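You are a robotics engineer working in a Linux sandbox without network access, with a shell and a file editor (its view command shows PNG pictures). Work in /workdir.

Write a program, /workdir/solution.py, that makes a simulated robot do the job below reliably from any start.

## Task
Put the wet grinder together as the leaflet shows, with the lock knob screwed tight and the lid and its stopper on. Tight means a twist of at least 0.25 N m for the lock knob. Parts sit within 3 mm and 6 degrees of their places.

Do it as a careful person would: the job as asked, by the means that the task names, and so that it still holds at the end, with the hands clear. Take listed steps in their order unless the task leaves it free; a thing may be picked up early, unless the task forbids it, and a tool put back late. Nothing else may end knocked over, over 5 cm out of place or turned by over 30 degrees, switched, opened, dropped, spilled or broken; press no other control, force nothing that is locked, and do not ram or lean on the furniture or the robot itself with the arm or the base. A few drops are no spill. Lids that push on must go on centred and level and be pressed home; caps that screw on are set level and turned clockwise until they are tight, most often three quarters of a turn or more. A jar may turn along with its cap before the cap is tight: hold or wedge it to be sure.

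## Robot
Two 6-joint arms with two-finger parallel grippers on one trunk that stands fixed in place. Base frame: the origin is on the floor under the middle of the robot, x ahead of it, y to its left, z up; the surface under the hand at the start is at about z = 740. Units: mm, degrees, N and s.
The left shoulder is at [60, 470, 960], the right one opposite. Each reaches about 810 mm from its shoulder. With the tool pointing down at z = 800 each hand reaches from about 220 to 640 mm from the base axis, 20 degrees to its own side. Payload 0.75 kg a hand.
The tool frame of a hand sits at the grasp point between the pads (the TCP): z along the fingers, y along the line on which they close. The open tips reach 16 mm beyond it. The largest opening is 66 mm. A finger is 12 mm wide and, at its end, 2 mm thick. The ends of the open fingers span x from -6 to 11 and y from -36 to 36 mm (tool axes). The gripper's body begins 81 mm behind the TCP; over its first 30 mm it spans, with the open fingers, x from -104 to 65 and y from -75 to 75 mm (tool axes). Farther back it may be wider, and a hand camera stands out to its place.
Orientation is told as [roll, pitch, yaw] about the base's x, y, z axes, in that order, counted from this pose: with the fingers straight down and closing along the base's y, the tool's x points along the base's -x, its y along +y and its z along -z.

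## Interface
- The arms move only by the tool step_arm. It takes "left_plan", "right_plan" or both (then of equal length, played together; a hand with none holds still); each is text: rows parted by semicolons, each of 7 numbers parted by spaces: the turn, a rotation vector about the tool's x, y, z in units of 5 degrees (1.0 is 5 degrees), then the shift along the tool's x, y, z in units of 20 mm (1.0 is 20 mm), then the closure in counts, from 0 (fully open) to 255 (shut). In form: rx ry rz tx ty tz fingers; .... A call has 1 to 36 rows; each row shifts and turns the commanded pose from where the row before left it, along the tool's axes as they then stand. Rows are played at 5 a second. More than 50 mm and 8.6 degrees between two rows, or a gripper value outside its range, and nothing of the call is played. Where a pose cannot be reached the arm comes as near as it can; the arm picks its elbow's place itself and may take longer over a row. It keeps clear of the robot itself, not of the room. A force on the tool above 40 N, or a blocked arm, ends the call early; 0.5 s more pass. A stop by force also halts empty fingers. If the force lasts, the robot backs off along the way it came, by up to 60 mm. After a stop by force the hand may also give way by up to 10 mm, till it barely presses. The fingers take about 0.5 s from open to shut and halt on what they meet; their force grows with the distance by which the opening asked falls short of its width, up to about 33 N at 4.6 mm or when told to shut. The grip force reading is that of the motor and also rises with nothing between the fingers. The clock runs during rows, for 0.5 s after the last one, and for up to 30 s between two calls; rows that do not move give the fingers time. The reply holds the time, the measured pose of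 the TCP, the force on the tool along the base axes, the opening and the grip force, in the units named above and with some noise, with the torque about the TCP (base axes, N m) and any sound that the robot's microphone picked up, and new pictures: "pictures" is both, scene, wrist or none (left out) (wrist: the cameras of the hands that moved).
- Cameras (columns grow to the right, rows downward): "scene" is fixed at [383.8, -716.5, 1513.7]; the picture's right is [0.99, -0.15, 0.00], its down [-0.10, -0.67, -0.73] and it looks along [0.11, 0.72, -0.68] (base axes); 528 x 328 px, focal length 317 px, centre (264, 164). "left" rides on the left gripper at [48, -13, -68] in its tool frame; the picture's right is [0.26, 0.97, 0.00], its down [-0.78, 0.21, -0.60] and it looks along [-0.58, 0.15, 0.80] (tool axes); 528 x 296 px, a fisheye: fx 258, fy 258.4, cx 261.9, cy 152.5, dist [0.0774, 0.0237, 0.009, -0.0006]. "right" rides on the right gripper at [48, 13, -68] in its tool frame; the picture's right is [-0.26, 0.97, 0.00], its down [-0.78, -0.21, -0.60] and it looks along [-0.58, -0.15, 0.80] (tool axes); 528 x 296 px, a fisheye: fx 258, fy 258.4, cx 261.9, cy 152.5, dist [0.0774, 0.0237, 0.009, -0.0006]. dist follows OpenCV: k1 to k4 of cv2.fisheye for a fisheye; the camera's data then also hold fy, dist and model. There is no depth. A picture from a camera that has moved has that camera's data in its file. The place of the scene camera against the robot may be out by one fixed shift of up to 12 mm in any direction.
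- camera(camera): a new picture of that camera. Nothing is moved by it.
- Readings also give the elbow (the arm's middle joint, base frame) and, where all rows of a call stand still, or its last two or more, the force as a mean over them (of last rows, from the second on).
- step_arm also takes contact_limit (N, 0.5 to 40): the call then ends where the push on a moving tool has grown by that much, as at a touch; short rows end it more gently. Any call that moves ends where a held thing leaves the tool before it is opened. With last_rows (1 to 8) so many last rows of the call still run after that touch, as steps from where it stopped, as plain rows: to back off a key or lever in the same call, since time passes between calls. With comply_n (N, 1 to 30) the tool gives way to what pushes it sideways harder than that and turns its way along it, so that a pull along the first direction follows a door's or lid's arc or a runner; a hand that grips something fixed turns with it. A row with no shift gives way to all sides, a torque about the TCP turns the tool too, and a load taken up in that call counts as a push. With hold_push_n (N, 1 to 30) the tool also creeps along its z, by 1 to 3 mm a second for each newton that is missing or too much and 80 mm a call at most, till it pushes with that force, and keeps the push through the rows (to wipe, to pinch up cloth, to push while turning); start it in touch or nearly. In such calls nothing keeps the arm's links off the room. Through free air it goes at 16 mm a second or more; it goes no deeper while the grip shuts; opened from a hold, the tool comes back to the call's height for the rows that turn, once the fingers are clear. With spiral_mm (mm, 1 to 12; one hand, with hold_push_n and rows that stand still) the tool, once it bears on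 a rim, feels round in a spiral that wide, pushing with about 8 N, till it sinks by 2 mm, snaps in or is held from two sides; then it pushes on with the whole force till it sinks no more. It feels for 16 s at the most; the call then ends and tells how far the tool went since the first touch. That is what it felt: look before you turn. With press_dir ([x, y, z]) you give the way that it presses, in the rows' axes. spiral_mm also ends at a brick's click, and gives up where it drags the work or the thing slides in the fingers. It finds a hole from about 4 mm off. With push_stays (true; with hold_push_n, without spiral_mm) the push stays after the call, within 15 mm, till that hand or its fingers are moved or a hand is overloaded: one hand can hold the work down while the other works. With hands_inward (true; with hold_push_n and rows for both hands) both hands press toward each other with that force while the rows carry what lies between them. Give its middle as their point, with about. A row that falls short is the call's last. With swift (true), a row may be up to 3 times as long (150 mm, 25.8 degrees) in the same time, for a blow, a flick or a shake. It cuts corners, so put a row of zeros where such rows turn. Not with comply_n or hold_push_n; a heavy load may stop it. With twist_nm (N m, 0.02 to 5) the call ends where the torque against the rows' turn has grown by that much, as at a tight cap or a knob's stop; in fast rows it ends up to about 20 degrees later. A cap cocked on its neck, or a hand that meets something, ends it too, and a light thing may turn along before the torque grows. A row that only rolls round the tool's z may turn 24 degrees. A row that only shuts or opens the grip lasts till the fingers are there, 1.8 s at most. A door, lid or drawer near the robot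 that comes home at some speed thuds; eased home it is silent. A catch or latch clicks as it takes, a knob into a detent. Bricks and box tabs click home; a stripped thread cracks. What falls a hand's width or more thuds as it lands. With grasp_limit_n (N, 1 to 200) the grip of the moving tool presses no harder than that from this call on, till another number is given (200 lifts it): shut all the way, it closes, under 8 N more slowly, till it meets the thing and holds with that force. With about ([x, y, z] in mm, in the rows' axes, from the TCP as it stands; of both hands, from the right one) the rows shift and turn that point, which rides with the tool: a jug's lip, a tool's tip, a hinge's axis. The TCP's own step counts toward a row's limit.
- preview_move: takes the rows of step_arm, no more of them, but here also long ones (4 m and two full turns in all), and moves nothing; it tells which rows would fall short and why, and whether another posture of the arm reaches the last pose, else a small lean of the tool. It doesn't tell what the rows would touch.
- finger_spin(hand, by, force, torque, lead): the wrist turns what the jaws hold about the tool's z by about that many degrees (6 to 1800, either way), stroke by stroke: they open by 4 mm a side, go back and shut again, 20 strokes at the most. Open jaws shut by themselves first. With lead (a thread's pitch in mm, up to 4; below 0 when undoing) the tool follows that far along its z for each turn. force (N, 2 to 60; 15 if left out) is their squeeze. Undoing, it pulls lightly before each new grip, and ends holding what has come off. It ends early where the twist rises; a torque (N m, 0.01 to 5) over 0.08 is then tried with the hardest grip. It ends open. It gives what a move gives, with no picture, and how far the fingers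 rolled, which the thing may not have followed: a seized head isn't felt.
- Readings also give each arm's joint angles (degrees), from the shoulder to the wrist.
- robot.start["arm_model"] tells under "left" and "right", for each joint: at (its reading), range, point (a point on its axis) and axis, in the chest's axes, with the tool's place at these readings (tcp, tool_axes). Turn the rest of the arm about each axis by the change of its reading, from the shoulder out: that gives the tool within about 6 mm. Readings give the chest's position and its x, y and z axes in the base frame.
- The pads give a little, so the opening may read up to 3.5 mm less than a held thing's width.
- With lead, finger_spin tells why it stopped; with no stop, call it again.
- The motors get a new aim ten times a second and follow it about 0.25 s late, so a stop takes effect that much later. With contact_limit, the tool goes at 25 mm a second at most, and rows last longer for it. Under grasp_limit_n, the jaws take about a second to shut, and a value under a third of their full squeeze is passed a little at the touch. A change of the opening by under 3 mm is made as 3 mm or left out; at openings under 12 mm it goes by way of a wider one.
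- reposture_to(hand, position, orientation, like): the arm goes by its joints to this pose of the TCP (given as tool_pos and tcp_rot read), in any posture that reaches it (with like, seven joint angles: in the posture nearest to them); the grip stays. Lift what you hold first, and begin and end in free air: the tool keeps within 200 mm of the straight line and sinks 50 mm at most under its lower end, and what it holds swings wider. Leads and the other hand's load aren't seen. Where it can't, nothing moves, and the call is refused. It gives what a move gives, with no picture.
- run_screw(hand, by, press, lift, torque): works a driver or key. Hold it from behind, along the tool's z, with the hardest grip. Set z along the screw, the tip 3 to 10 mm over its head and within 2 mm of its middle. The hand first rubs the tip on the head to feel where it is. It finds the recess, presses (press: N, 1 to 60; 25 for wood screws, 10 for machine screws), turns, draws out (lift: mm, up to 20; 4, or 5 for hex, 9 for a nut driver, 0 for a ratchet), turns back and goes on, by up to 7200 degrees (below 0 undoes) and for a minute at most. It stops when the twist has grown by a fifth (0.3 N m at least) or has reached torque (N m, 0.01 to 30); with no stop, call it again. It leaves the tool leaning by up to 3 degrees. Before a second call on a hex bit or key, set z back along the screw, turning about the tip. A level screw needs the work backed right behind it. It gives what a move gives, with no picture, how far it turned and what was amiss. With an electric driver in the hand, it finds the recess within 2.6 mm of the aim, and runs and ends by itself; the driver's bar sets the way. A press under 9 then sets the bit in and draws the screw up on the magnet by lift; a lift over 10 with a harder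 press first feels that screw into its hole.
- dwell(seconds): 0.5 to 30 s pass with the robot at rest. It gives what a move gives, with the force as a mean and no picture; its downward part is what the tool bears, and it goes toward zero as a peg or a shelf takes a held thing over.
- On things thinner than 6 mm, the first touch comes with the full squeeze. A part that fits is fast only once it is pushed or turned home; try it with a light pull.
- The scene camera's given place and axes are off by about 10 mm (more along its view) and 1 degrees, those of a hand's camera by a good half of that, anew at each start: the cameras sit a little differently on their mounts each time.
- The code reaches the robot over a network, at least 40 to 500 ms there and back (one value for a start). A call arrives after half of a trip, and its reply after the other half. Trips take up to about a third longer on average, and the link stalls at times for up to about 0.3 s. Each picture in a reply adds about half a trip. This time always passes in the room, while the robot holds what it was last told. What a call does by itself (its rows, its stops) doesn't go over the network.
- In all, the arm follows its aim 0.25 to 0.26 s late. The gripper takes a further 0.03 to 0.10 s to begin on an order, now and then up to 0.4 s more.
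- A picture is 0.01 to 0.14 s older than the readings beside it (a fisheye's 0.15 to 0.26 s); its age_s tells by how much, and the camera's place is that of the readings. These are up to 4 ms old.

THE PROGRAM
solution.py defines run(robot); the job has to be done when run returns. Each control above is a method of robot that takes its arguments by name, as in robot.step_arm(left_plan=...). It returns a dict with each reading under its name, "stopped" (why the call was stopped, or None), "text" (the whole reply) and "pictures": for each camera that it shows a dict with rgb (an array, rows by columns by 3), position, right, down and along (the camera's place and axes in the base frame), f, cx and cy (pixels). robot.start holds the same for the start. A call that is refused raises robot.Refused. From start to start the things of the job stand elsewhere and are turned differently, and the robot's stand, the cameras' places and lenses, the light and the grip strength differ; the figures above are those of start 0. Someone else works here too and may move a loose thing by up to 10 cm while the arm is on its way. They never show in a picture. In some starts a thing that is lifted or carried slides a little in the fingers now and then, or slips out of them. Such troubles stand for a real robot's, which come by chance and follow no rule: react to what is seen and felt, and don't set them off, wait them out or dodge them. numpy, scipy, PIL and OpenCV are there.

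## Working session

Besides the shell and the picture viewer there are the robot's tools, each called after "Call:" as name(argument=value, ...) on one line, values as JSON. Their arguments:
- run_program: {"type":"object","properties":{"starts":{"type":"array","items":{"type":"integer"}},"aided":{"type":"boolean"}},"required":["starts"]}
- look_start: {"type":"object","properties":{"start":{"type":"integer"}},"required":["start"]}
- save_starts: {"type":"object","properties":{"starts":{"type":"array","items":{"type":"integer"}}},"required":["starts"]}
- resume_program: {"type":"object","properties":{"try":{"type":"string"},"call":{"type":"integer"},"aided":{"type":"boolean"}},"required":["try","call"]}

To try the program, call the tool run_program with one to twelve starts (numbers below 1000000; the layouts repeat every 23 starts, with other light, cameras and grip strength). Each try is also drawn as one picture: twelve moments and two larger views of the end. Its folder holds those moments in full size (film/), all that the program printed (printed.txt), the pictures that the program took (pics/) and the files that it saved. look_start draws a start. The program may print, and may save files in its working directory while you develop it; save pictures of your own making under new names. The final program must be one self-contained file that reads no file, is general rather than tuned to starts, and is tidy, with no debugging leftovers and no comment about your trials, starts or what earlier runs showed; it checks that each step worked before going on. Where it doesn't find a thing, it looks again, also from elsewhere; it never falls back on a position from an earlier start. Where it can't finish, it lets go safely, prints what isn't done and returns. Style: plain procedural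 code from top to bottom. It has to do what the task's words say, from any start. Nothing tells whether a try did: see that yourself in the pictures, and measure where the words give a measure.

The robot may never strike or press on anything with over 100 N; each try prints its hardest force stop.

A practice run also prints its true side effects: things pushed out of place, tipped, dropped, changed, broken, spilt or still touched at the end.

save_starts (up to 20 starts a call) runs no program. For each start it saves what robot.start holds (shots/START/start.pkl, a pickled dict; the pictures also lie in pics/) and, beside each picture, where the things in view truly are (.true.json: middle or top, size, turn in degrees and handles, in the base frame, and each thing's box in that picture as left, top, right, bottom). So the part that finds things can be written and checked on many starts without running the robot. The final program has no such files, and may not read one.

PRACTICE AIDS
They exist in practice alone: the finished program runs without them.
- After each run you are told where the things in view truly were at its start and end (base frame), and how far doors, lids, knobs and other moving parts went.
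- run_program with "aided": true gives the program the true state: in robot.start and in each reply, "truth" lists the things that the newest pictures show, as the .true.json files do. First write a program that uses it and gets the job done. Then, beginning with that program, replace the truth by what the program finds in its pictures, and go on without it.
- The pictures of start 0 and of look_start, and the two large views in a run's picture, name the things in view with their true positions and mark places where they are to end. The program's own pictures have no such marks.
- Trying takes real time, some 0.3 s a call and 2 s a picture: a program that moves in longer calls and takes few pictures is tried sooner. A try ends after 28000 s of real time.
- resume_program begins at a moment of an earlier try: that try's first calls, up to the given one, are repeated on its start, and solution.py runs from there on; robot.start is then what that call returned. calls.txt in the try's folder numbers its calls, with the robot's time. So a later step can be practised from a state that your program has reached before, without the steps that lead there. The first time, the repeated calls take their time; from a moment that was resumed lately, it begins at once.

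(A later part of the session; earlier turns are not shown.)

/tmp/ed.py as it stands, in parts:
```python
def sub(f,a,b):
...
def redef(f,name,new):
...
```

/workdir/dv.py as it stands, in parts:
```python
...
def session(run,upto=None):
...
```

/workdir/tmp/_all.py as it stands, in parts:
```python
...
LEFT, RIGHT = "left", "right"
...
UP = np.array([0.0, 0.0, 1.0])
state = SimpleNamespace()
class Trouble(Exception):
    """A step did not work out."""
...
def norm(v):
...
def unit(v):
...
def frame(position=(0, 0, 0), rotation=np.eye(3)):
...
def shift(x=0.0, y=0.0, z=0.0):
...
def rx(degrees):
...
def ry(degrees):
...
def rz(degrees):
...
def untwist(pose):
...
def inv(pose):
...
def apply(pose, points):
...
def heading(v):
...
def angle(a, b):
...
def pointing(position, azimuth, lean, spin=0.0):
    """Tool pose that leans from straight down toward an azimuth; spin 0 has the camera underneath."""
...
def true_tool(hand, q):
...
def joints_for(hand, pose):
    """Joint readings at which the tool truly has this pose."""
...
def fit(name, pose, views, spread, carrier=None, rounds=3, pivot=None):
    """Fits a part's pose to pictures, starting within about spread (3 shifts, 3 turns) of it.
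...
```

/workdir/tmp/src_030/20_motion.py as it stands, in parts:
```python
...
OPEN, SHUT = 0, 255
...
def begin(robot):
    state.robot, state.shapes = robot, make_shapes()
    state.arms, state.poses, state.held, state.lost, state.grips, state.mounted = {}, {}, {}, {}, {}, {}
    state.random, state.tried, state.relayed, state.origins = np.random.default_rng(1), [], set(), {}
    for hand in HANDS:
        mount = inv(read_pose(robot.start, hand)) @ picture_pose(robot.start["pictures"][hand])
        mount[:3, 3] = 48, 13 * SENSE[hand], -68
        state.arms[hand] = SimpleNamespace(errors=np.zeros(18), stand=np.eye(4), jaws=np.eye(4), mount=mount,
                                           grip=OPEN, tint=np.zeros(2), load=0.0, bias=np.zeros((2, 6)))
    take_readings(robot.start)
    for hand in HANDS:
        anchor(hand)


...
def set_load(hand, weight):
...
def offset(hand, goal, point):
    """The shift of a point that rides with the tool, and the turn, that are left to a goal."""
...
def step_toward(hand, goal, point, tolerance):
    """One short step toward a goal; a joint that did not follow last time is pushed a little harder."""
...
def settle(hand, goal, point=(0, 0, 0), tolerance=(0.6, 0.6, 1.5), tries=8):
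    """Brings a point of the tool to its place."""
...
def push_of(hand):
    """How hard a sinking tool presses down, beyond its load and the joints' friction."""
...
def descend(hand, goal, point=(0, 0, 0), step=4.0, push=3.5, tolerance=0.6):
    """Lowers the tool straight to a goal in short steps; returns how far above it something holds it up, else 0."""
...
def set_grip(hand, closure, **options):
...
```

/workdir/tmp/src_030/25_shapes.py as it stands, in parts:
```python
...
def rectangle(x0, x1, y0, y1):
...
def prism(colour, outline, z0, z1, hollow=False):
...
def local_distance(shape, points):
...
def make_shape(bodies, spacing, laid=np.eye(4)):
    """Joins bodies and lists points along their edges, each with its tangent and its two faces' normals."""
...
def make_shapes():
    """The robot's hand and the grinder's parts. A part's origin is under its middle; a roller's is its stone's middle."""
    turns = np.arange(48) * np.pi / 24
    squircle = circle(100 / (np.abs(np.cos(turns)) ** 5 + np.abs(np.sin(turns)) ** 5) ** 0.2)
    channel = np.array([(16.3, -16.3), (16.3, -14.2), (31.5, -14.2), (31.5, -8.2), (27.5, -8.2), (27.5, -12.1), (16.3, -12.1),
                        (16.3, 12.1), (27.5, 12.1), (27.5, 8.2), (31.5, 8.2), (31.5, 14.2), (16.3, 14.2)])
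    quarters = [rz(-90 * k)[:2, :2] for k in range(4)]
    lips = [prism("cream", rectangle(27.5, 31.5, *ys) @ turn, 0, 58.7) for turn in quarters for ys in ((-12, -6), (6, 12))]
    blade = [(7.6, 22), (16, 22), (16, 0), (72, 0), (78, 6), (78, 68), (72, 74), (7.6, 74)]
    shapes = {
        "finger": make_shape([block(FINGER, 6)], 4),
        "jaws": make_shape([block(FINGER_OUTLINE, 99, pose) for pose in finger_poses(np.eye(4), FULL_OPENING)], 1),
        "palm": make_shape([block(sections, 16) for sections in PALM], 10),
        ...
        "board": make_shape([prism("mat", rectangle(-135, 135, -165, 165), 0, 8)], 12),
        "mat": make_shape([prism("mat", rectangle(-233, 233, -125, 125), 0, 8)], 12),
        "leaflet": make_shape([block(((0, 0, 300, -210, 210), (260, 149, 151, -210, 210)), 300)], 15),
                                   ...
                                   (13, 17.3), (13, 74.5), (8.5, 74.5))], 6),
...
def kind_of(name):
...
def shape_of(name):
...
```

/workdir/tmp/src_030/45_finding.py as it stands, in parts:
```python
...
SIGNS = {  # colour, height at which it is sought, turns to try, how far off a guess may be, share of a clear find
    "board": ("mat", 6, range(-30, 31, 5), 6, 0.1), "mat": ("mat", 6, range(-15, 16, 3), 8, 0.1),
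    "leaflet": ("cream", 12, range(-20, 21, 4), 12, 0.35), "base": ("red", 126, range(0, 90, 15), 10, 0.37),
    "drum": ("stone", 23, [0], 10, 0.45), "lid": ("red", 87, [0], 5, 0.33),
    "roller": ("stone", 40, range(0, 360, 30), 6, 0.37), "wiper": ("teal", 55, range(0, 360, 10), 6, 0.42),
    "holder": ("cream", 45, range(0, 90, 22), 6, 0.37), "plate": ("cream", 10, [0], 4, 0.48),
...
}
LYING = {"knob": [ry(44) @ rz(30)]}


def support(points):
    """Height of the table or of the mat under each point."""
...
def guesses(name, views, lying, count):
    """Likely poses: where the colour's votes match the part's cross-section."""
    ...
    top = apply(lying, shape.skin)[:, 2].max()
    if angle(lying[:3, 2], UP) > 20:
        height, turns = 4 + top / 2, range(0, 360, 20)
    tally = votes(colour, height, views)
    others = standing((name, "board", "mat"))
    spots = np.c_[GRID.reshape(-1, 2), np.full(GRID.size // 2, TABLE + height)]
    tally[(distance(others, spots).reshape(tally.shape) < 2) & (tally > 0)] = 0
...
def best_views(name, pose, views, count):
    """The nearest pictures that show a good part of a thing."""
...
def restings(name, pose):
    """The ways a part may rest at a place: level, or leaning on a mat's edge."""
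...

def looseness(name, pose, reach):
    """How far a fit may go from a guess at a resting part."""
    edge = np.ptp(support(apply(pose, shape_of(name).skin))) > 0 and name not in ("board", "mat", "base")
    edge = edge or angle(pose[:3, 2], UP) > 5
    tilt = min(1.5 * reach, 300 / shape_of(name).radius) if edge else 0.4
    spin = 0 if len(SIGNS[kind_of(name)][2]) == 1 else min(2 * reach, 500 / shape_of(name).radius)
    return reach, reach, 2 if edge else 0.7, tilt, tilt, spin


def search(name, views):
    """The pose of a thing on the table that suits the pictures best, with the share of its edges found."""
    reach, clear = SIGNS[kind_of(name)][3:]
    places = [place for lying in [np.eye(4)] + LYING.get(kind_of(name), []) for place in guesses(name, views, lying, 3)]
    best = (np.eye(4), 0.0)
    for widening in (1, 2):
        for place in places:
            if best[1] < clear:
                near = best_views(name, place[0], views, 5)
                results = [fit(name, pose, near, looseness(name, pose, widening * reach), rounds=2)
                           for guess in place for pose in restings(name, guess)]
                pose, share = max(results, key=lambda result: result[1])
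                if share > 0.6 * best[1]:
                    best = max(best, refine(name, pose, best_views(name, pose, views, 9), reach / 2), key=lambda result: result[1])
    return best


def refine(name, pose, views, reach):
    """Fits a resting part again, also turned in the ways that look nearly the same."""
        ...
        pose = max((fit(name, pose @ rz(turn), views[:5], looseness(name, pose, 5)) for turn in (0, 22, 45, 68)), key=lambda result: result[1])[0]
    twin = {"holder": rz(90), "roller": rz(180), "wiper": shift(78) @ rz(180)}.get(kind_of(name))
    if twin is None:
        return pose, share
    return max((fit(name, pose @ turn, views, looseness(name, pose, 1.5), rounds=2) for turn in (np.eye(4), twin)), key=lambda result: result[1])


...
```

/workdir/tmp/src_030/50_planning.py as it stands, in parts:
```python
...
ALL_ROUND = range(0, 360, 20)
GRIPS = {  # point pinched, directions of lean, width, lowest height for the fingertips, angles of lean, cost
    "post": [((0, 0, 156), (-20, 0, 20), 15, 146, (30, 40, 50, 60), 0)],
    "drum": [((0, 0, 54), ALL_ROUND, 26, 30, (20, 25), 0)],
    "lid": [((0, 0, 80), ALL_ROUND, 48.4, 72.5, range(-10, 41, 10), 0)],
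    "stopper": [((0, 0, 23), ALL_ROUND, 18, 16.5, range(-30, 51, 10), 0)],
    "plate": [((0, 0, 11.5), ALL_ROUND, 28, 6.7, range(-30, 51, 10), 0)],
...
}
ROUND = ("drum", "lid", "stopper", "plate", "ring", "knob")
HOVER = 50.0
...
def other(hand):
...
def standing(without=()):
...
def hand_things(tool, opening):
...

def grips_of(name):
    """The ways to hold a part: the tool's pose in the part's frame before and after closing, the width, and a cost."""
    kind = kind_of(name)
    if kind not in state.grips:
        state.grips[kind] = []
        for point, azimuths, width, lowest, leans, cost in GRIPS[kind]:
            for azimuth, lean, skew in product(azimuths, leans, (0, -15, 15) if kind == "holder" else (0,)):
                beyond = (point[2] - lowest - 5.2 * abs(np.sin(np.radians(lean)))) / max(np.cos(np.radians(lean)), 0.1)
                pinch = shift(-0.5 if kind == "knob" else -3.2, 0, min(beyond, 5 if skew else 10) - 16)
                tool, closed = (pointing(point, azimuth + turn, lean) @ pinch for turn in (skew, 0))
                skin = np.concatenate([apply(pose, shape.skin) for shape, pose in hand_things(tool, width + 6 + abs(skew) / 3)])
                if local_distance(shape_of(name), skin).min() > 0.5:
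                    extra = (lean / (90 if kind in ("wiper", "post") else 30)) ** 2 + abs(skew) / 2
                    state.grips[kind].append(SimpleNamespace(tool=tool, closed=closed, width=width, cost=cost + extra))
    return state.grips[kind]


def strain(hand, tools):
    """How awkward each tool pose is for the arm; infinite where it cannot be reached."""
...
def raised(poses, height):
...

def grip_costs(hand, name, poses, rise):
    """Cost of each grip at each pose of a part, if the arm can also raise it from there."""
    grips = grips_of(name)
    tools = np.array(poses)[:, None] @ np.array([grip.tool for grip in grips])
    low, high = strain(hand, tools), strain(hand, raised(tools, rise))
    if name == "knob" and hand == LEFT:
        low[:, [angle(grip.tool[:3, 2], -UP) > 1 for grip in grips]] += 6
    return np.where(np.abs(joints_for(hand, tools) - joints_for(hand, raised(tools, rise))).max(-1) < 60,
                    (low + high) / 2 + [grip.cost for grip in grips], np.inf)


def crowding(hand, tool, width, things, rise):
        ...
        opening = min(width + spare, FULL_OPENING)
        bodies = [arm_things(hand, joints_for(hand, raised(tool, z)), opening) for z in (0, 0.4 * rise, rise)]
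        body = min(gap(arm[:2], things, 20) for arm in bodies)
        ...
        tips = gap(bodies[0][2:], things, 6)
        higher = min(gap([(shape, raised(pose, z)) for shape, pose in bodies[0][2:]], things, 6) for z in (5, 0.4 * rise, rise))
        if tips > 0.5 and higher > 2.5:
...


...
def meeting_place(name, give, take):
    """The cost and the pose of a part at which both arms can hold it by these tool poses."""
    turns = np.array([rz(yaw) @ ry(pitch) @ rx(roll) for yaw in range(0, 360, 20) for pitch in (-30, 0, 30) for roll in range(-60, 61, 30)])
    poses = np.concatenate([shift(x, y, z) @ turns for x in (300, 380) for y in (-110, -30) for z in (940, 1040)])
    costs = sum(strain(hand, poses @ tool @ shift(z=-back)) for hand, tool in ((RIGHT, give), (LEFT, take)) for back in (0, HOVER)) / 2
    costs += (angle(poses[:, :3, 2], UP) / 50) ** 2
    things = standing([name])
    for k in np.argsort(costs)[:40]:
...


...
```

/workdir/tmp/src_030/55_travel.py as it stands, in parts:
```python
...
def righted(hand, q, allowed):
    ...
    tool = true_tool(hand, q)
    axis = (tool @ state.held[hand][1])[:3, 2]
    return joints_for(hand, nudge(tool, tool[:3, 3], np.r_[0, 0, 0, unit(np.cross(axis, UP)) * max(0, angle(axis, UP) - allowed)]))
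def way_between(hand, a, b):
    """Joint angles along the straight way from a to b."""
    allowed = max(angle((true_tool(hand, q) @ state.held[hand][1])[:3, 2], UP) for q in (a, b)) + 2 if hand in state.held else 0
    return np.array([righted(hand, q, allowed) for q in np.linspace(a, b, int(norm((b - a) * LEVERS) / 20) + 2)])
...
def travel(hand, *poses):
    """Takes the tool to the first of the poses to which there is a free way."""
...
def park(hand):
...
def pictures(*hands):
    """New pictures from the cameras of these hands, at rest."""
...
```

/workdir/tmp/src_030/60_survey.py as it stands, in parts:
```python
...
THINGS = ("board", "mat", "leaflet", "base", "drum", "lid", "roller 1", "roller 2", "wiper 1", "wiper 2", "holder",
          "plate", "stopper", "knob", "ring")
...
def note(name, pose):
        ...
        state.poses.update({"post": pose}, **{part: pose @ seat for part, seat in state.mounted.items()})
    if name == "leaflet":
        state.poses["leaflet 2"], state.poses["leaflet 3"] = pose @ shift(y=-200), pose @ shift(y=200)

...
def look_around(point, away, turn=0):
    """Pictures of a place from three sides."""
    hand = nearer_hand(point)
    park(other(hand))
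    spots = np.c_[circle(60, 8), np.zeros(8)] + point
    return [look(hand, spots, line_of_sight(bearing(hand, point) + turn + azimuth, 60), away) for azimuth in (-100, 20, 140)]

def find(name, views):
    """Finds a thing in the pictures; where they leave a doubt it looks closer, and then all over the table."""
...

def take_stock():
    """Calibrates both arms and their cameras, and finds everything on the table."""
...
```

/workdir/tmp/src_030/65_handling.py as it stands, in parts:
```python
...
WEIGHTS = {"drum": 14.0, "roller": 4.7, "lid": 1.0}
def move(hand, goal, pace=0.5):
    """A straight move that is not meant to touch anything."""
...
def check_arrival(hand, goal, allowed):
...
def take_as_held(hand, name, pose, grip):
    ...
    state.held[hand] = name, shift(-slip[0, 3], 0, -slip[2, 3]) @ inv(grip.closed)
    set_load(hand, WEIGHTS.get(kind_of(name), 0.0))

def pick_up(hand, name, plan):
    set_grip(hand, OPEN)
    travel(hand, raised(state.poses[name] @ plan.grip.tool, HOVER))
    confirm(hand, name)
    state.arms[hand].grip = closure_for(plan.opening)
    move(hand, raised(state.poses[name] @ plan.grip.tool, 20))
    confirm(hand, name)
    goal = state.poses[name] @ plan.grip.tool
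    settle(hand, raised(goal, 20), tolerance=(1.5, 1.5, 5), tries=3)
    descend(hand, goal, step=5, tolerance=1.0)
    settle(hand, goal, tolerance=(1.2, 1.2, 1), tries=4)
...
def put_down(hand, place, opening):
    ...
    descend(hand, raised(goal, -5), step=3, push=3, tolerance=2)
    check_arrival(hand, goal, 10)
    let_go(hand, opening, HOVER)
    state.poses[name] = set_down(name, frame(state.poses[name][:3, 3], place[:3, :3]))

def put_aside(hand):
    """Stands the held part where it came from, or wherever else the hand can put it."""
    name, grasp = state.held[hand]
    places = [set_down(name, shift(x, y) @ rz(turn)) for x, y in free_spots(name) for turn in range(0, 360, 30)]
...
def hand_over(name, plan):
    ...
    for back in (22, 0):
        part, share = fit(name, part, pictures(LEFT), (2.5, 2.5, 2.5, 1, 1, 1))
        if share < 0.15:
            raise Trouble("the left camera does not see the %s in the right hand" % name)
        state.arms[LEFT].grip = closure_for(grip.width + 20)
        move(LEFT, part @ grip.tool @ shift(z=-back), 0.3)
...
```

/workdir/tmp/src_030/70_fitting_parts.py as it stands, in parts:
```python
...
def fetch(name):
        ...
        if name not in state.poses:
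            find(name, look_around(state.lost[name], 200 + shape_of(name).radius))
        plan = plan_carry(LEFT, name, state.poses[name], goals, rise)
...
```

View /workdir/tmp/b.png

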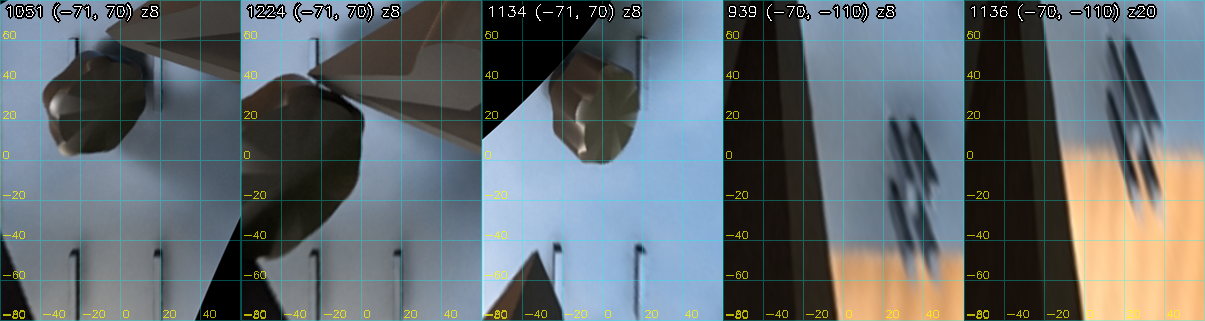

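View /workdir/tmp/a.png

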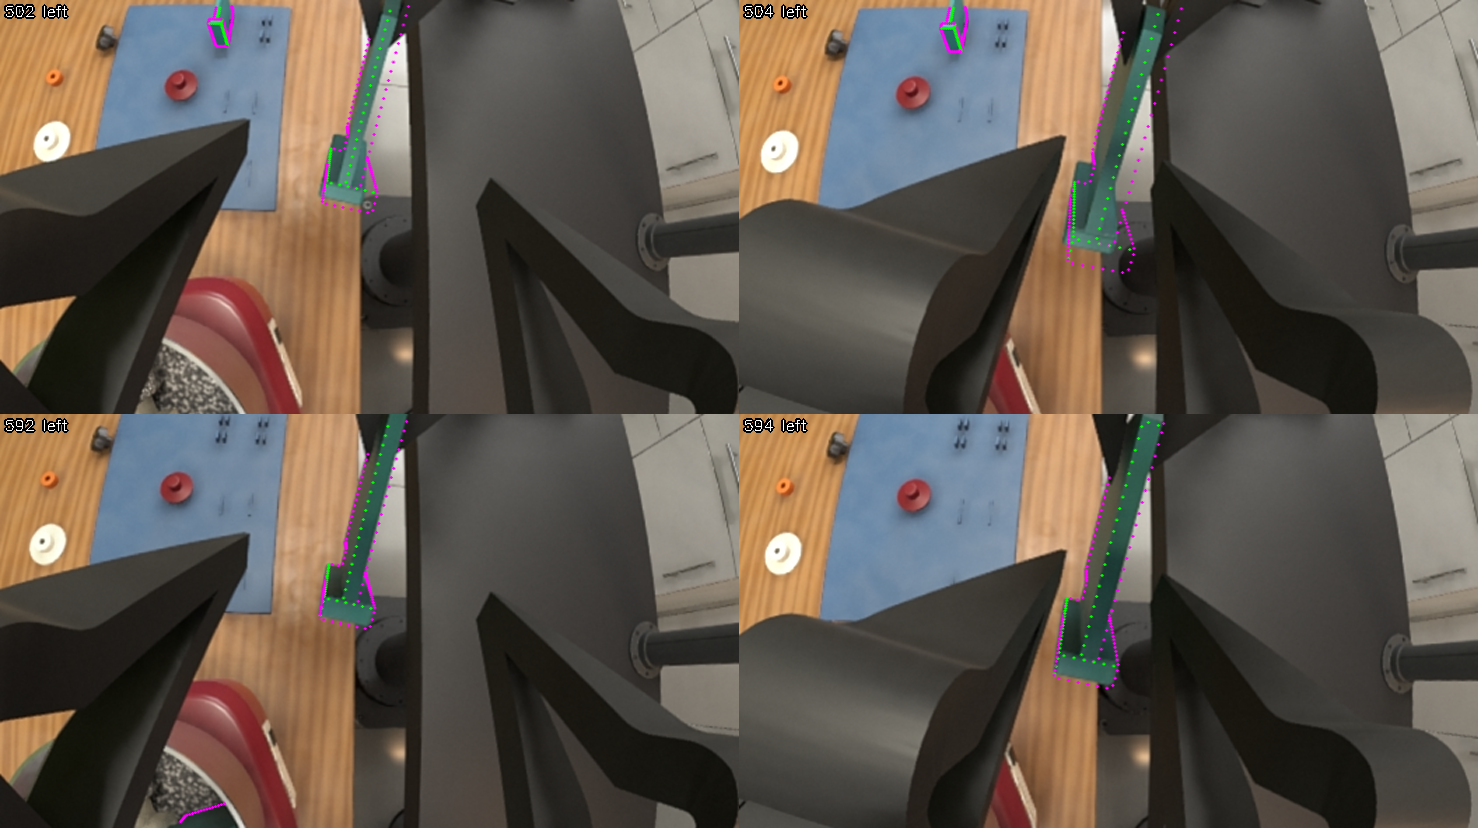

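```bash
cd /workdir; python3 - <<'EOF'
exec(open('/tmp/ed.py').read())
# --- racks on the board
sub('25_shapes.py','''    shapes = {
''','''    racks = [prism("any", rectangle(x - 2, x + 2, y - 16, y + 16), 8, 12) for x in (-92, -51) for y in (9, 114)]
    racks += [prism("any", rectangle(x - 8, x + 8, -137, -93), 8, 21) for x in (-100, -40)]
    shapes = {
''')
sub('25_shapes.py','''        "mat": make_shape(''','''        "racks": make_shape(racks, 12),
        "mat": make_shape(''')
sub('60_survey.py','''    if name == "leaflet":
''','''    if name == "board":
        state.poses["racks"] = pose
    if name == "leaflet":
''')
# --- finding toppled parts
f='45_finding.py'
sub(f,'''LYING = {"knob": [ry(44) @ rz(30)]}
''','''LYING = {  # how parts may lie that have fallen over
    "roller": [ry(-90)], "holder": [ry(90), ry(90) @ rz(45)], "ring": [ry(90)], "stopper": [ry(134)],
    "knob": [ry(44) @ rz(30), ry(180)], "wiper": [rx(side * tilt) for tilt in (88, 65, 42) for side in (1, -1)],
}
LOOK_ALIKE = {  # turns that hardly change a part's looks
    "roller": [rz(180)], "wiper": [shift(78) @ rz(180)], "holder": [rz(90), shift(z=62) @ rx(180), shift(z=62) @ rx(180) @ rz(90)],
}


def toppled(pose):
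    return angle(pose[:3, 2], UP) > 25
''')
sub(f,'''    if angle(lying[:3, 2], UP) > 20:
''','''    if toppled(lying):
''')
sub(f,'''    others = standing((name, "board", "mat"))
''','''    others = standing((name, "board", "racks", "mat"))
''')
redef(f,'looseness','''def looseness(name, pose, reach):
    """How far a fit may go from a guess at a resting part."""
    radius = shape_of(name).radius
    if toppled(pose):
        return (reach, reach, 0.7 * reach) + (min(2 * reach, 600 / radius),) * 3
    edge = np.ptp(support(apply(pose, shape_of(name).skin))) > 0 and name not in ("board", "mat", "base")
    edge = edge or angle(pose[:3, 2], UP) > 5
    tilt = min(1.5 * reach, 300 / radius) if edge else 0.4
    spin = 0 if len(SIGNS[kind_of(name)][2]) == 1 else min(2 * reach, 500 / radius)
    return reach, reach, 2 if edge else 0.7, tilt, tilt, spin
''')
redef(f,'search','''def search(name, views):
    """The pose of a thing on the table that suits the pictures best, with the share of its edges found."""
    reach, clear = SIGNS[kind_of(name)][3:]
    best = (np.eye(4), 0.0)
    for widening, lying in product((1, 2), [np.eye(4)] + LYING.get(kind_of(name), [])):
        for place in guesses(name, views, lying, 2 if toppled(lying) else 3) if best[1] < clear else []:
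            if best[1] < clear:
                near = best_views(name, place[0], views, 5)
                results = [fit(name, pose, near, looseness(name, pose, widening * reach), rounds=2)
                           for guess in place for pose in restings(name, guess)]
                pose, share = max(results, key=lambda result: result[1])
                if share > 0.6 * best[1]:
                    best = max(best, refine(name, pose, best_views(name, pose, views, 9), reach / 2), key=lambda result: result[1])
    return best
''')
sub(f,'''    twin = {"holder": rz(90), "roller": rz(180), "wiper": shift(78) @ rz(180)}.get(kind_of(name))
    if twin is None:
        return pose, share
    return max((fit(name, pose @ turn, views, looseness(name, pose, 1.5), rounds=2) for turn in (np.eye(4), twin)), key=lambda result: result[1])
''','''    if kind_of(name) not in LOOK_ALIKE:
        return pose, share
    twins = [pose] + [pose @ turn for turn in LOOK_ALIKE[kind_of(name)] if toppled(pose) or not toppled(turn)]
    return max((fit(name, twin, views, looseness(name, pose, 1.5), rounds=2) for twin in twins), key=lambda result: result[1])
''')
f='60_survey.py'
sub(f,'''    park(other(hand))
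    spots''','''    park(other(hand))
    set_grip(hand, OPEN)
    spots''')
sub(f,'''def take_stock():''','''def find_again(name):
    """Looks for a part that has moved or fallen, and at the things near it, which it may have pushed."""
    place = state.lost[name]
    views = look_around(place, 200 + shape_of(name).radius)
    for near in [near for near in THINGS if near in state.poses and near not in ("leaflet", "base", "mat", *state.mounted)]:
        pose, clear = state.poses[near], SIGNS[kind_of(near)][4]
        if local_distance(shape_of(near), apply(inv(pose), [place]))[0] < 120:
            pose, share = fit(near, pose, views, looseness(near, pose, 5))
            if share < 0.6 * clear:
                pose, share = search(near, views)
            if share > 0.75 * clear:
                note(near, pose)
    find(name, views)


def take_stock():''')
sub('70_fitting_parts.py','find(name, look_around(state.lost[name], 200 + shape_of(name).radius))','find_again(name)')
# --- grips
f='50_planning.py'
s=open('src/'+f).read(); i=s.index('GRIPS = {'); j=s.index('ROUND = ("drum"')
s=s[:i]+'''GRIPS = {  # the pinch, its z toward the hand; directions of lean, width, depth for the fingertips, angles of lean, cost
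    "post": [(shift(z=156), (-20, 0, 20), 15, 10, (30, 40, 50, 60), 0)],
    "drum": [(shift(z=54), ALL_ROUND, 26, 24, (20, 25), 0)],
    "lid": [(shift(z=80), ALL_ROUND, 48.4, 7.5, range(-10, 41, 10), 0)],
    "stopper": [(shift(z=23), ALL_ROUND, 18, 6.5, range(-30, 51, 10), 0),
                (shift(z=4) @ rx(180), ALL_ROUND, 37, 5.5, range(-30, 31, 15), 4)],
    "plate": [(shift(z=11.5), ALL_ROUND, 28, 4.8, range(-30, 51, 10), 0)],
    "ring": [(shift(z=7), ALL_ROUND, 23.8, 5.3, range(-40, 61, 10), 0)],
    "knob": [(shift(z=16), ALL_ROUND, 38.5, 8, range(-50, 61, 10), 0),
             (shift(z=3) @ rx(180), ALL_ROUND, 20, 5, range(-30, 31, 15), 4)],
    "holder": [(rz(turn) @ shift(27, 0, 56), (0, 180), 28.4, 26, range(-40, 71, 10), 0) for turn in range(0, 360, 90)],
    "roller": [(shift(z=23), (90, 270), 50, 9, range(-40, 41, 10), 0),
               (shift(38) @ ry(90), ALL_ROUND, 17.2, 9, range(-30, 31, 15), 4)],
    "wiper": [(shift(u, 0, 62), (0, 180), 5, 62, range(-45, 46, 15), u / 30) for u in (35, 45)]
             + [(shift(66, 0, z), (90 + 90 * side,), 5, z, side * np.arange(30, 91, 15), 1) for z in (36, 48, 60) for side in (-1, 1)]
             + [(shift(3.8, 0, 48) @ rx(side) @ shift(z=2), (0, 180), 52, 6, range(-30, 31, 15), 4) for side in (-90, 90)],
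}
'''+s[j:]
open('src/'+f,'w').write(s)
redef(f,'grips_of','''def grips_of(name):
    """The ways to hold a part: the tool's pose in the part's frame before and after closing, the width, and a cost."""
    kind = kind_of(name)
    if kind not in state.grips:
        state.grips[kind] = []
        for pinch, azimuths, width, depth, leans, cost in GRIPS[kind]:
            for azimuth, lean, skew in product(azimuths, leans, (0, -15, 15) if kind == "holder" else (0,)):
                beyond = (depth - 5.2 * abs(np.sin(np.radians(lean)))) / max(np.cos(np.radians(lean)), 0.1)
                pads = shift(-0.5 if kind == "knob" else -3.2, 0, min(beyond, 5 if skew else 10) - 16)
                tool, closed = (pinch @ pointing((0, 0, 0), azimuth + turn, lean) @ pads for turn in (skew, 0))
                skin = np.concatenate([apply(pose, shape.skin) for shape, pose in hand_things(tool, width + 6 + abs(skew) / 3)])
                if local_distance(shape_of(name), skin).min() > 0.5:
                    extra = (lean / (90 if kind in ("wiper", "post") else 30)) ** 2 + abs(skew) / 2
                    state.grips[kind].append(SimpleNamespace(tool=tool, closed=closed, width=width, cost=cost + extra,
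                                                             up=pinch[:3, 2] @ closed[:3, :3]))
    return state.grips[kind]
''')
sub(f,'''def grip_costs(''','''def way_off(tools):
    """The way up and off a part, square to the line on which the fingers close."""
    return unit(UP - tools[..., :3, 1] * tools[..., 2:3, 1])


def backed(tools, height):
    moved = tools.copy()
    moved[..., :3, 3] += height * way_off(tools)
    return moved


def grip_costs(''')
redef(f,'grip_costs','''def grip_costs(hand, name, poses, rise):
    """Cost of each grip at each pose of a part, if the arm can also raise it from there."""
    grips = grips_of(name)
    tools = np.array(poses)[:, None] @ np.array([grip.tool for grip in grips])
    costs = (strain(hand, tools) + strain(hand, backed(tools, rise))) / 2 + [grip.cost for grip in grips] + (tools[..., 2, 1] / 0.4) ** 2
    if name == "knob" and hand == LEFT:
        costs[:, [angle(grip.tool[:3, 2], -UP) > 1 for grip in grips]] += 3
    smooth = np.abs(joints_for(hand, tools) - joints_for(hand, backed(tools, rise))).max(-1) < 60
    return np.where(smooth & (np.abs(tools[..., 2, 1]) < 0.85) & (tools[..., 2, 2] < 0.2), costs, np.inf)
''')
sub(f,'joints_for(hand, raised(tool, z)), opening)','joints_for(hand, backed(tool, z)), opening)')
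sub(f,'[(shape, raised(pose, z)) for shape, pose in bodies[0][2:]]','[(shape, frame(z * way_off(tool)) @ pose) for shape, pose in bodies[0][2:]]')
sub(f,'''    turns = np.array([rz(yaw) @ ry(pitch) @ rx(roll) for yaw in range(0, 360, 20) for pitch in (-30, 0, 30) for roll in range(-60, 61, 30)])
    poses = np.concatenate([shift(x, y, z) @ turns for x in (300, 380) for y in (-110, -30) for z in (940, 1040)])
''','''    rest = frame(rotation=state.poses[name][:3, :3])
    turns = np.array([rz(yaw) @ ry(tilt) @ rz(spin) for yaw in range(0, 360, 20) for tilt in (0, 30, 60, 90)
                      for spin in range(0, 360 if tilt else 1, 45)])
    poses = np.concatenate([shift(x, y, z) @ turns for x in (300, 380) for y in (-110, -30) for z in (940, 1040)])
    poses = poses @ rz(-heading(rest[:3, 1])) @ rest
''')
sub(f,'''    costs += (angle(poses[:, :3, 2], UP) / 50) ** 2
''','''    costs += (angle(poses[:, :3, :3] @ rest[2, :3], UP) / (20 if toppled(rest) and kind_of(name) == "roller" else 50)) ** 2
''')
f='55_travel.py'
sub(f,'axis = (tool @ state.held[hand][1])[:3, 2]','axis = tool[:3, :3] @ state.arms[hand].up')
sub(f,'''max(angle((true_tool(hand, q) @ state.held[hand][1])[:3, 2], UP) for q in (a, b)) + 2 if hand in state.held else 0''','''max(angle(true_tool(hand, q)[:3, :3] @ state.arms[hand].up, UP) for q in (a, b)) + 2''')
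sub('20_motion.py','grip=OPEN, tint=np.zeros(2), load=0.0, bias','grip=OPEN, tint=np.zeros(2), load=0.0, up=-UP, bias')
redef('20_motion.py','descend','''def descend(hand, goal, point=(0, 0, 0), step=4.0, push=3.5, tolerance=0.6, up=UP):
    """Lowers the tool straight to a goal in short steps; returns how far above it something holds it up, else 0."""
    height, stalls = -offset(hand, goal, point)[:3] @ up, 0
    while height > 0.4 * step:
        step_toward(hand, frame(up * max(height - step, 0)) @ goal, point, (tolerance, tolerance, 0.5 + 0.2 * step))
        before, height = height, -offset(hand, goal, point)[:3] @ up
        stalls = stalls + 1 if before - height < 0.3 * min(step, before) else 0
        if stalls and push_of(hand) > push or stalls > 5:
            return height
    return 0.0
''')
f='65_handling.py'
sub(f,'''    set_load(hand, WEIGHTS''','''    state.arms[hand].up = grip.up
    set_load(hand, WEIGHTS''')
sub(f,'travel(hand, raised(state.poses[name] @ plan.grip.tool, HOVER))','travel(hand, backed(state.poses[name] @ plan.grip.tool, HOVER))')
sub(f,'move(hand, raised(state.poses[name] @ plan.grip.tool, 20))','move(hand, backed(state.poses[name] @ plan.grip.tool, 20))')
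sub(f,'''    settle(hand, raised(goal, 20), tolerance=(1.5, 1.5, 5), tries=3)
    descend(hand, goal, step=5, tolerance=1.0)''','''    settle(hand, backed(goal, 20), tolerance=(1.5, 1.5, 5), tries=3)
    descend(hand, goal, step=5, tolerance=1.0, up=way_off(goal))''')
sub(f,'''        part, share = fit(name, part, pictures(LEFT), (2.5, 2.5, 2.5, 1, 1, 1))
        if share < 0.15:
            raise Trouble("the left camera does not see the %s in the right hand" % name)
''','''        seen, share = fit(name, part, pictures(LEFT), (3, 3, 3, 1.5, 1.5, 1.5))
        part = seen if share > 0.2 else part
''')
sub(f,'''    check_arrival(hand, goal, 10)
''','''    check_arrival(hand, goal, 18 if kind_of(name) == "wiper" else 10)
''')
sub('80_job.py','''                        put_aside(hand)
            return''','''                        put_aside(hand)
                        state.lost[name] = state.poses.pop(name)[:3, 3]
            return''')
EOF
cat > /tmp/t_grasp.py <<'EOF'
"compare spreads of the in-hand fit on logged line-ups"
exec(open('/workdir/dv.py').read())
import re
for run in sys.argv[1:]:
    L,V=session(run,'none'); txt=open(f'runs/{run}/printed.txt').read()
    for n,name in re.findall(r'\[(\d+)\] fit (.*?) in measure_grasp by rrl',txt):
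        n=int(n); i=[k for k,v in enumerate(V) if v.n==n][0]; vs=V[i-2:i+1]; state.poses=dict(vs[-1].poses); g=vs[-1].held[LEFT][1]; o=[]
        for sp in ((3,1,3,2,5,2),(5,1,5,2,7,2)):
            G,q=fit(name,g,vs,sp,LEFT,pivot=inv(g)[:3,3]); o.append((G,q))
        d=untwist(inv(o[0][0])@o[1][0])
        if norm(d[:3])>0.8 or o[0][1]<0.3: print(run,n,name,'%.2f %.2f'%(o[0][1],o[1][1]),d.round(1),flush=True)
EOF
export OMP_NUM_THREADS=1; (python3 /tmp/t_grasp.py 030_start22 030_start38 030_start39 > /tmp/p1.txt 2>&1 & python3 /tmp/t_grasp.py 030_start44 027_start28 027_start30 > /tmp/p2.txt 2>&1; wait); cat /tmp/p1.txt /tmp/p2.txt
```

```text
030_start22 164 drum 0.38 0.43 [ 1.6 -1.  -0.7  0.3 -0.4  0.2]
030_start22 395 roller 1 0.24 0.24 [-0.  -0.   0.   0.5 -0.  -0.1]
030_start22 468 roller 2 0.28 0.28 [ 0.  -0.  -0.1 -0.  -0.1  0. ]
030_start38 369 roller 1 0.17 0.17 [-0.   0.   0.  -0.2  0.  -0. ]
030_start38 448 roller 2 0.20 0.20 [-0.   0.  -0.  -0.1 -0.  -0.1]
030_start38 534 wiper 1 0.47 0.57 [ 1.7 -0.  -3.4  0.1 -3.3  0. ]
030_start39 383 roller 1 0.18 0.18 [ 0.   0.   0.   0.7  0.  -0. ]
030_start39 455 roller 2 0.21 0.21 [ 0.   0.   0.  -0.2 -0.1  0. ]
030_start39 528 wiper 1 0.29 0.29 [ 0.  -0.  -0.   0.   0.   0.1]
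030_start39 574 wiper 1 0.28 0.28 [-0.1 -0.1 -0.1 -0.   0.2 -0. ]
030_start44 304 holder 0.29 0.30 [ 0. -0.  0.  0. -0. -0.]
030_start44 408 roller 1 0.20 0.20 [ 0.  -0.   0.  -0.1 -0.   0. ]
030_start44 493 roller 2 0.21 0.21 [-0.1  0.  -0.1 -0.4  0.3  0. ]
030_start44 532 roller 2 0.21 0.21 [ 0.  -0.   0.1  0.5  0.   0.1]
030_start44 577 roller 2 0.22 0.23 [ 0.  -0.  -0.1  0.2 -0.1  0. ]
030_start44 611 roller 2 0.21 0.22 [ 0.2  0.1  0.2 -0.1 -0.2  0. ]
030_start44 778 wiper 2 0.35 0.40 [-0.4 -0.6 -1.2 -0.6 -2.6 -0.5]
030_start44 963 ring 0.25 0.24 [ 0.  -0.1  0.1 -1.1 -0.1 -0. ]
027_start28 313 roller 1 0.19 0.19 [ 0.  -0.  -0.  -0.2  0.  -0. ]
027_start28 421 roller 2 0.29 0.29 [-0.   0.  -0.  -0.1 -0.  -0. ]
027_start30 338 roller 1 0.16 0.16 [ 0.  -0.  -0.  -0.1 -0.   0. ]
027_start30 418 roller 2 0.23 0.23 [ 0. -0. -0. -0.  0. -0.]
```

```bash
cd /workdir; awk '/== roller 1 on/{f=1} /== roller 2 on/{f=0} f' runs/030_start44/printed.txt | grep -v "in misplacement" | cut -c1-140; grep -n "Trouble" runs/030_start44/printed.txt | head -8;  export OMP_NUM_THREADS=1; python3 /tmp/vw.py 030_start39 522,526,528,574 'wiper 1,holder' 1.4
```

```text
== roller 1 on: call 441 t 667 cpu 79 wall 1279
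   [447] fit roller 2 in confirm by r: 0.53 d [ 1.   0.3 -0.  -0.   0.   0. ]
   [449] fit roller 2 in confirm by r: 0.51 d [-0.1  0.  -0.1  0.   0.   0. ]
   [456] close_on right roller 2 opening 49.8
   [458] fit roller 2 in measure_grasp by r: 0.45 d [-0.1 -0.2 -0.1 -0.2  0.3 -0. ]
   [461] fit roller 2 in measure_grasp by r: 0.42 d [-0.   0.  -0.2 -0.2 -0.   0.1]
   [465] fit roller 2 in hand_over by l: 0.40 d [-2.1  1.3  1.3 -0.1  0.1 -0.2]
   [467] fit roller 2 in hand_over by l: 0.41 d [ 0.1 -0.2  1.   0.1 -0.2 -0.2]
   [472] close_on left roller 2 opening 49.8
   [478] fit roller 2 in measure_grasp by l: 0.37 d [-1.4  0.3 -0.8 -0.2 -2.3  0.6]
== roller 2 held: call 480 t 729 cpu 81 wall 1388
   [493] fit roller 2 in measure_grasp by rrl: 0.21 d [ 1.2  0.6 -1.2 -0.5  1.   0. ]
   error [-0.06  0.17 -1.64] views 48 apart
== roller 2 lined up: call 493 t 759 cpu 86 wall 1451
   [504] at 50 aside [0. 0.] miss [-0.1 -0.3  0.1 -0.1 -0.4 -0.3] short 0.0 push -4.2
   [511] on: height 25.4 push 8.6 [ -0.68  -0.41 -25.37   0.22  -0.11   0.06]
   [514] on: height 25.1 push 12.2 [ -0.87  -0.53 -25.08   0.41  -0.22   0.  ]
Trouble: the roller 2 stays 25 mm too high.
== trouble 514: call 514 t 780 cpu 86 wall 1499
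   [532] fit roller 2 in measure_grasp by rrl: 0.21 d [-0.4 -0.2  0.2  0.1 -0.1  0. ]
   error [-0.18  0.82 -1.15] views 57 apart
== roller 2 lined up: call 532 t 810 cpu 90 wall 1565
   [543] at 50 aside [0. 0.] miss [ 0.1  0.2 -0.1 -0.4 -0.7 -0.1] short 0.0 push -1.2
   [551] on: height 25.8 push 9.2 [ -0.97  -0.97 -25.77   0.1   -0.14   0.03]
   [552] on: height 25.8 push 11.8 [ -1.1   -0.92 -25.76   0.2   -0.05   0.05]
Trouble: the roller 2 stays 26 mm too high.
== trouble 552: call 552 t 831 cpu 90 wall 1612
Trouble: no place to put the roller 2 down.
== trouble 559: call 559 t 842 cpu 91 wall 1636
   [577] fit roller 2 in measure_grasp by rrl: 0.22 d [ 0.   0.   0.   0.   0.2 -0.2]
   error [-0.07  1.3  -1.17] views 58 apart
== roller 2 lined up: call 577 t 872 cpu 94 wall 1692
   [584] at 50 aside [0. 0.] miss [-0.   0.3 -1.3 -0.1 -0.3 -0.3] short 0.0 push 0.0
   [590] on: height 26.1 push 7.5 [ -0.76  -1.11 -26.08  -0.21  -0.22  -0.01]
   [592] on: height 26.1 push 11.6 [ -0.93  -1.04 -26.13   0.18  -0.24  -0.12]
Trouble: the roller 2 stays 26 mm too high.
== trouble 592: call 592 t 887 cpu 94 wall 1724
   [611] fit roller 2 in measure_grasp by rrl: 0.21 d [ 0.1 -0.2  0.2  0.3 -0.1 -0. ]
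   error [-0.12  1.14 -1.18] views 57 apart
== roller 2 lined up: call 611 t 918 cpu 98 wall 1785
   [620] at 50 aside [0. 0.] miss [ 0.1 -0.   0.5 -0.4 -0.9 -0. ] short 0.0 push 1.1
   [629] on: height 24.6 push 6.5 [ -1.23  -1.64 -24.58   0.14  -0.69  -0.05]
   [634] fit roller 2 in check_seat by l: 0.18 d [ 2.6 -0.4  0.6  0.1  0.  -2.4]
33:Trouble: the drum stays 4 mm too high.
119:Trouble: the roller 2 stays 25 mm too high.
133:Trouble: the roller 2 stays 26 mm too high.
135:Trouble: no place to put the roller 2 down.
149:Trouble: the roller 2 stays 26 mm too high.
262:Trouble: the knob is not where it was.
271:Trouble: the knob is not where it was.
281:Trouble: the knob is not where it was.
528 left {'wiper 1': [404.6, 116.6, 953.1, 87.0, 1.9], 'holder': [404.7, 97.2, 906.2, 176.7, 0.2]}
574 left {'wiper 1': [405.0, 116.4, 953.7, 86.5, 1.6], 'holder': [404.7, 97.2, 906.2, 176.7, 0.2]}
```

View /workdir/tmp/a.png

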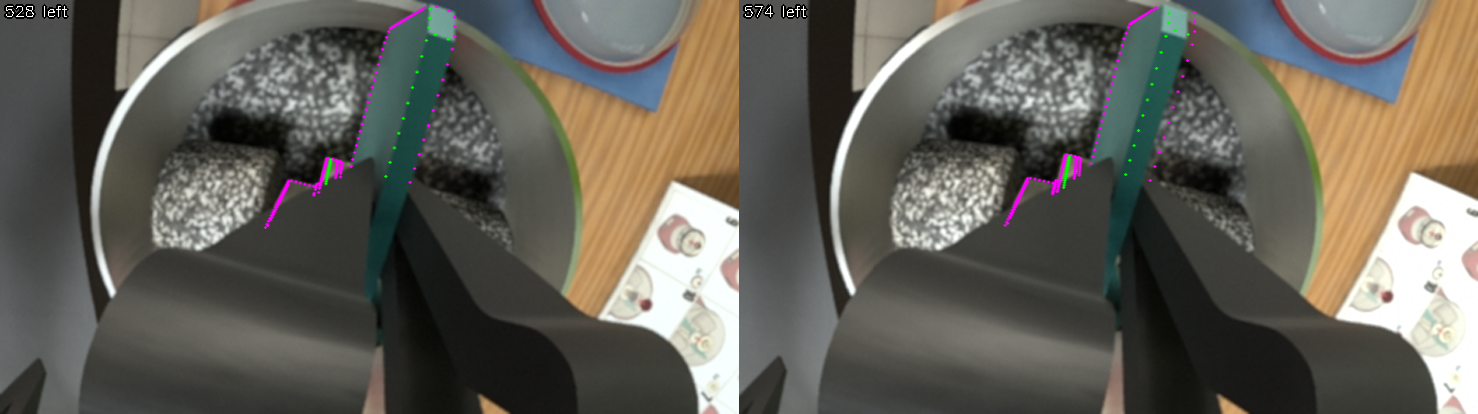

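```bash
cd /workdir; sed -n 12,50p runs/030_start44/printed.txt | cut -c1-140; for r in runs/027* runs/030*; do echo -n "$r: "; grep -h "on: height" $r/printed.txt | awk '{printf "%s ", $4}'; echo; done
```

```text
   [83] fit post in locate_base by llrr: 0.58 d [-0.2 -0.3  0.   0.  -0.1  0. ]
   [83] plan_drag [ 0. -0.  0.] from [383.2  77.8 738.5  89.2   0.4]
== base: call 83 t 200 cpu 57 wall 370
   [89] fit drum in confirm by l: 0.62 d [ 0.3  0.4 -0.3  0.1  0.1  0. ]
   [91] fit drum in confirm by l: 0.57 d [ 0.2 -0.1  0.4 -0.4  0.2  0. ]
   [98] close_on left drum opening 25.8
   [100] fit drum in measure_grasp by l: 0.50 d [ 0.9  0.2  1.  -0.  -1.1 -0. ]
== drum held: call 100 t 226 cpu 58 wall 408
   [113] fit drum in measure_grasp by rrl: 0.41 d [-2.5  1.  -1.1 -0.   0.7  0.2]
   [113] fit drum in misplacement by r: 0.46 d [ 0.5 -0.2  2.2 -0.  -0.   0. ]
   [113] fit post in misplacement by r: 0.61 d [ 0.6  0.2 -1.4 -0.   0.   0. ]
   [113] fit drum in misplacement by r: 0.49 d [ 0.1  0.6  0.5  0.  -0.  -0. ]
   [113] fit post in misplacement by r: 0.59 d [-0.5 -0.7 -1.  -0.  -0.  -0. ]
   [113] fit drum in misplacement by l: 0.46 d [-1.6  0.6 -0.7 -0.  -0.  -0. ]
   [113] fit post in misplacement by l: 0.00 d [0. 0. 0. 0. 0. 0.]
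   error [-0.05  0.46  2.47] views 49 apart
== drum lined up: call 113 t 252 cpu 61 wall 461
   [131] at 131 aside [0. 0.] miss [-0.1  0.4 -1.8 -2.1 -1.8 -0.1] short 0.0 push 0.9
   [154] at 90 aside [0. 0.] miss [ 0.8 -0.4  0.8 -2.7 -2.2  0.3] short 0.0 push 0.2
   [180] on: height 4.2 push 9.5 [-1.03  1.68 -4.24  0.46 -0.19  0.11]
   [181] on: height 4.2 push 13.6 [-1.19  1.77 -4.24  0.54 -0.13  0.11]
Trouble: the drum stays 4 mm too high.
== trouble 181: call 181 t 318 cpu 62 wall 593
   [197] fit drum in measure_grasp by rrl: 0.43 d [ 0.3 -0.2  0.9  0.1 -0.  -0.2]
   [197] fit drum in misplacement by r: 0.55 d [ 0.7 -0.8 -1.5 -0.   0.   0. ]
   [197] fit post in misplacement by r: 0.62 d [ 0.6  0.2  0.4  0.  -0.   0. ]
   [197] fit drum in misplacement by r: 0.49 d [ 0.4  0.4 -0.1  0.  -0.  -0. ]
   [197] fit post in misplacement by r: 0.58 d [ 0.3 -0.1  1.8  0.   0.  -0. ]
   [197] fit drum in misplacement by l: 0.47 d [-1.5  0.8 -0.6 -0.  -0.   0. ]
   [197] fit post in misplacement by l: 0.00 d [0. 0. 0. 0. 0. 0.]
   error [-0.07  0.03 -1.87] views 49 apart
== drum lined up: call 197 t 348 cpu 64 wall 660
   [200] at 131 aside [0. 0.] miss [ 0.2  0.  -1.1 -1.5 -1.5 -0.1] short 0.0 push 1.3
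   [225] at 90 aside [0. 0.] miss [-1.5  1.6 -2.8 -2.  -1.7  0.4] short 0.0 push -0.4
   [251] on: height 0.2 push 7.6 [-0.83  0.96 -0.18  0.22 -0.17  0.09]
   [256] fit drum in check_seat by l: 0.64 d [-1.3  0.2  0.5 -0.3 -0.5  0.1]
== drum on: call 256 t 406 cpu 65 wall 779
   [262] fit holder in confirm by r: 0.48 d [-0.4  0.4  0.1  0.   0.1 -0.2]
   [264] fit holder in confirm by r: 0.43 d [0.  0.1 0.  0.1 0.1 0.4]
runs/027_start28: 2.1 0.8 21.0 21.0 1.8 3.3 3.0 3.0 7.3 1.5 0.3 
runs/027_start29: 48.1 0.9 -1.1 21.0 21.0 -1.2 -0.3 3.0 3.0 
runs/027_start30: 2.6 0.0 21.0 21.0 0.5 -0.7 3.0 3.0 8.7 
runs/027_start31: 0.3 -0.9 21.0 21.0 -0.3 -1.9 3.0 3.0 6.5 1.2 0.4 
runs/027_start32: 2.6 
runs/027_start33: 2.5 0.2 21.0 21.0 9.0 9.0 7.7 7.7 7.9 7.9 5.8 5.8 5.4 5.3 7.2 7.2 
runs/030_start22: -0.2 -0.1 21.0 21.0 -1.3 1.4 3.0 3.0 7.3 0.8 0.6 
runs/030_start34: 2.0 -0.5 21.0 21.0 
runs/030_start36: 1.2 -0.6 
runs/030_start38: 2.3 -0.5 21.0 21.0 -0.0 0.2 3.0 3.0 7.6 1.6 0.7 
runs/030_start39: 1.1 -0.3 21.0 21.0 5.8 4.2 -0.9 -0.3 3.0 3.0 7.7 0.5 -0.2 
runs/030_start44: 4.2 4.2 0.2 1.6 21.0 25.4 25.1 25.8 25.8 26.1 26.1 24.6 1.9 -1.0 3.0 3.0 
```

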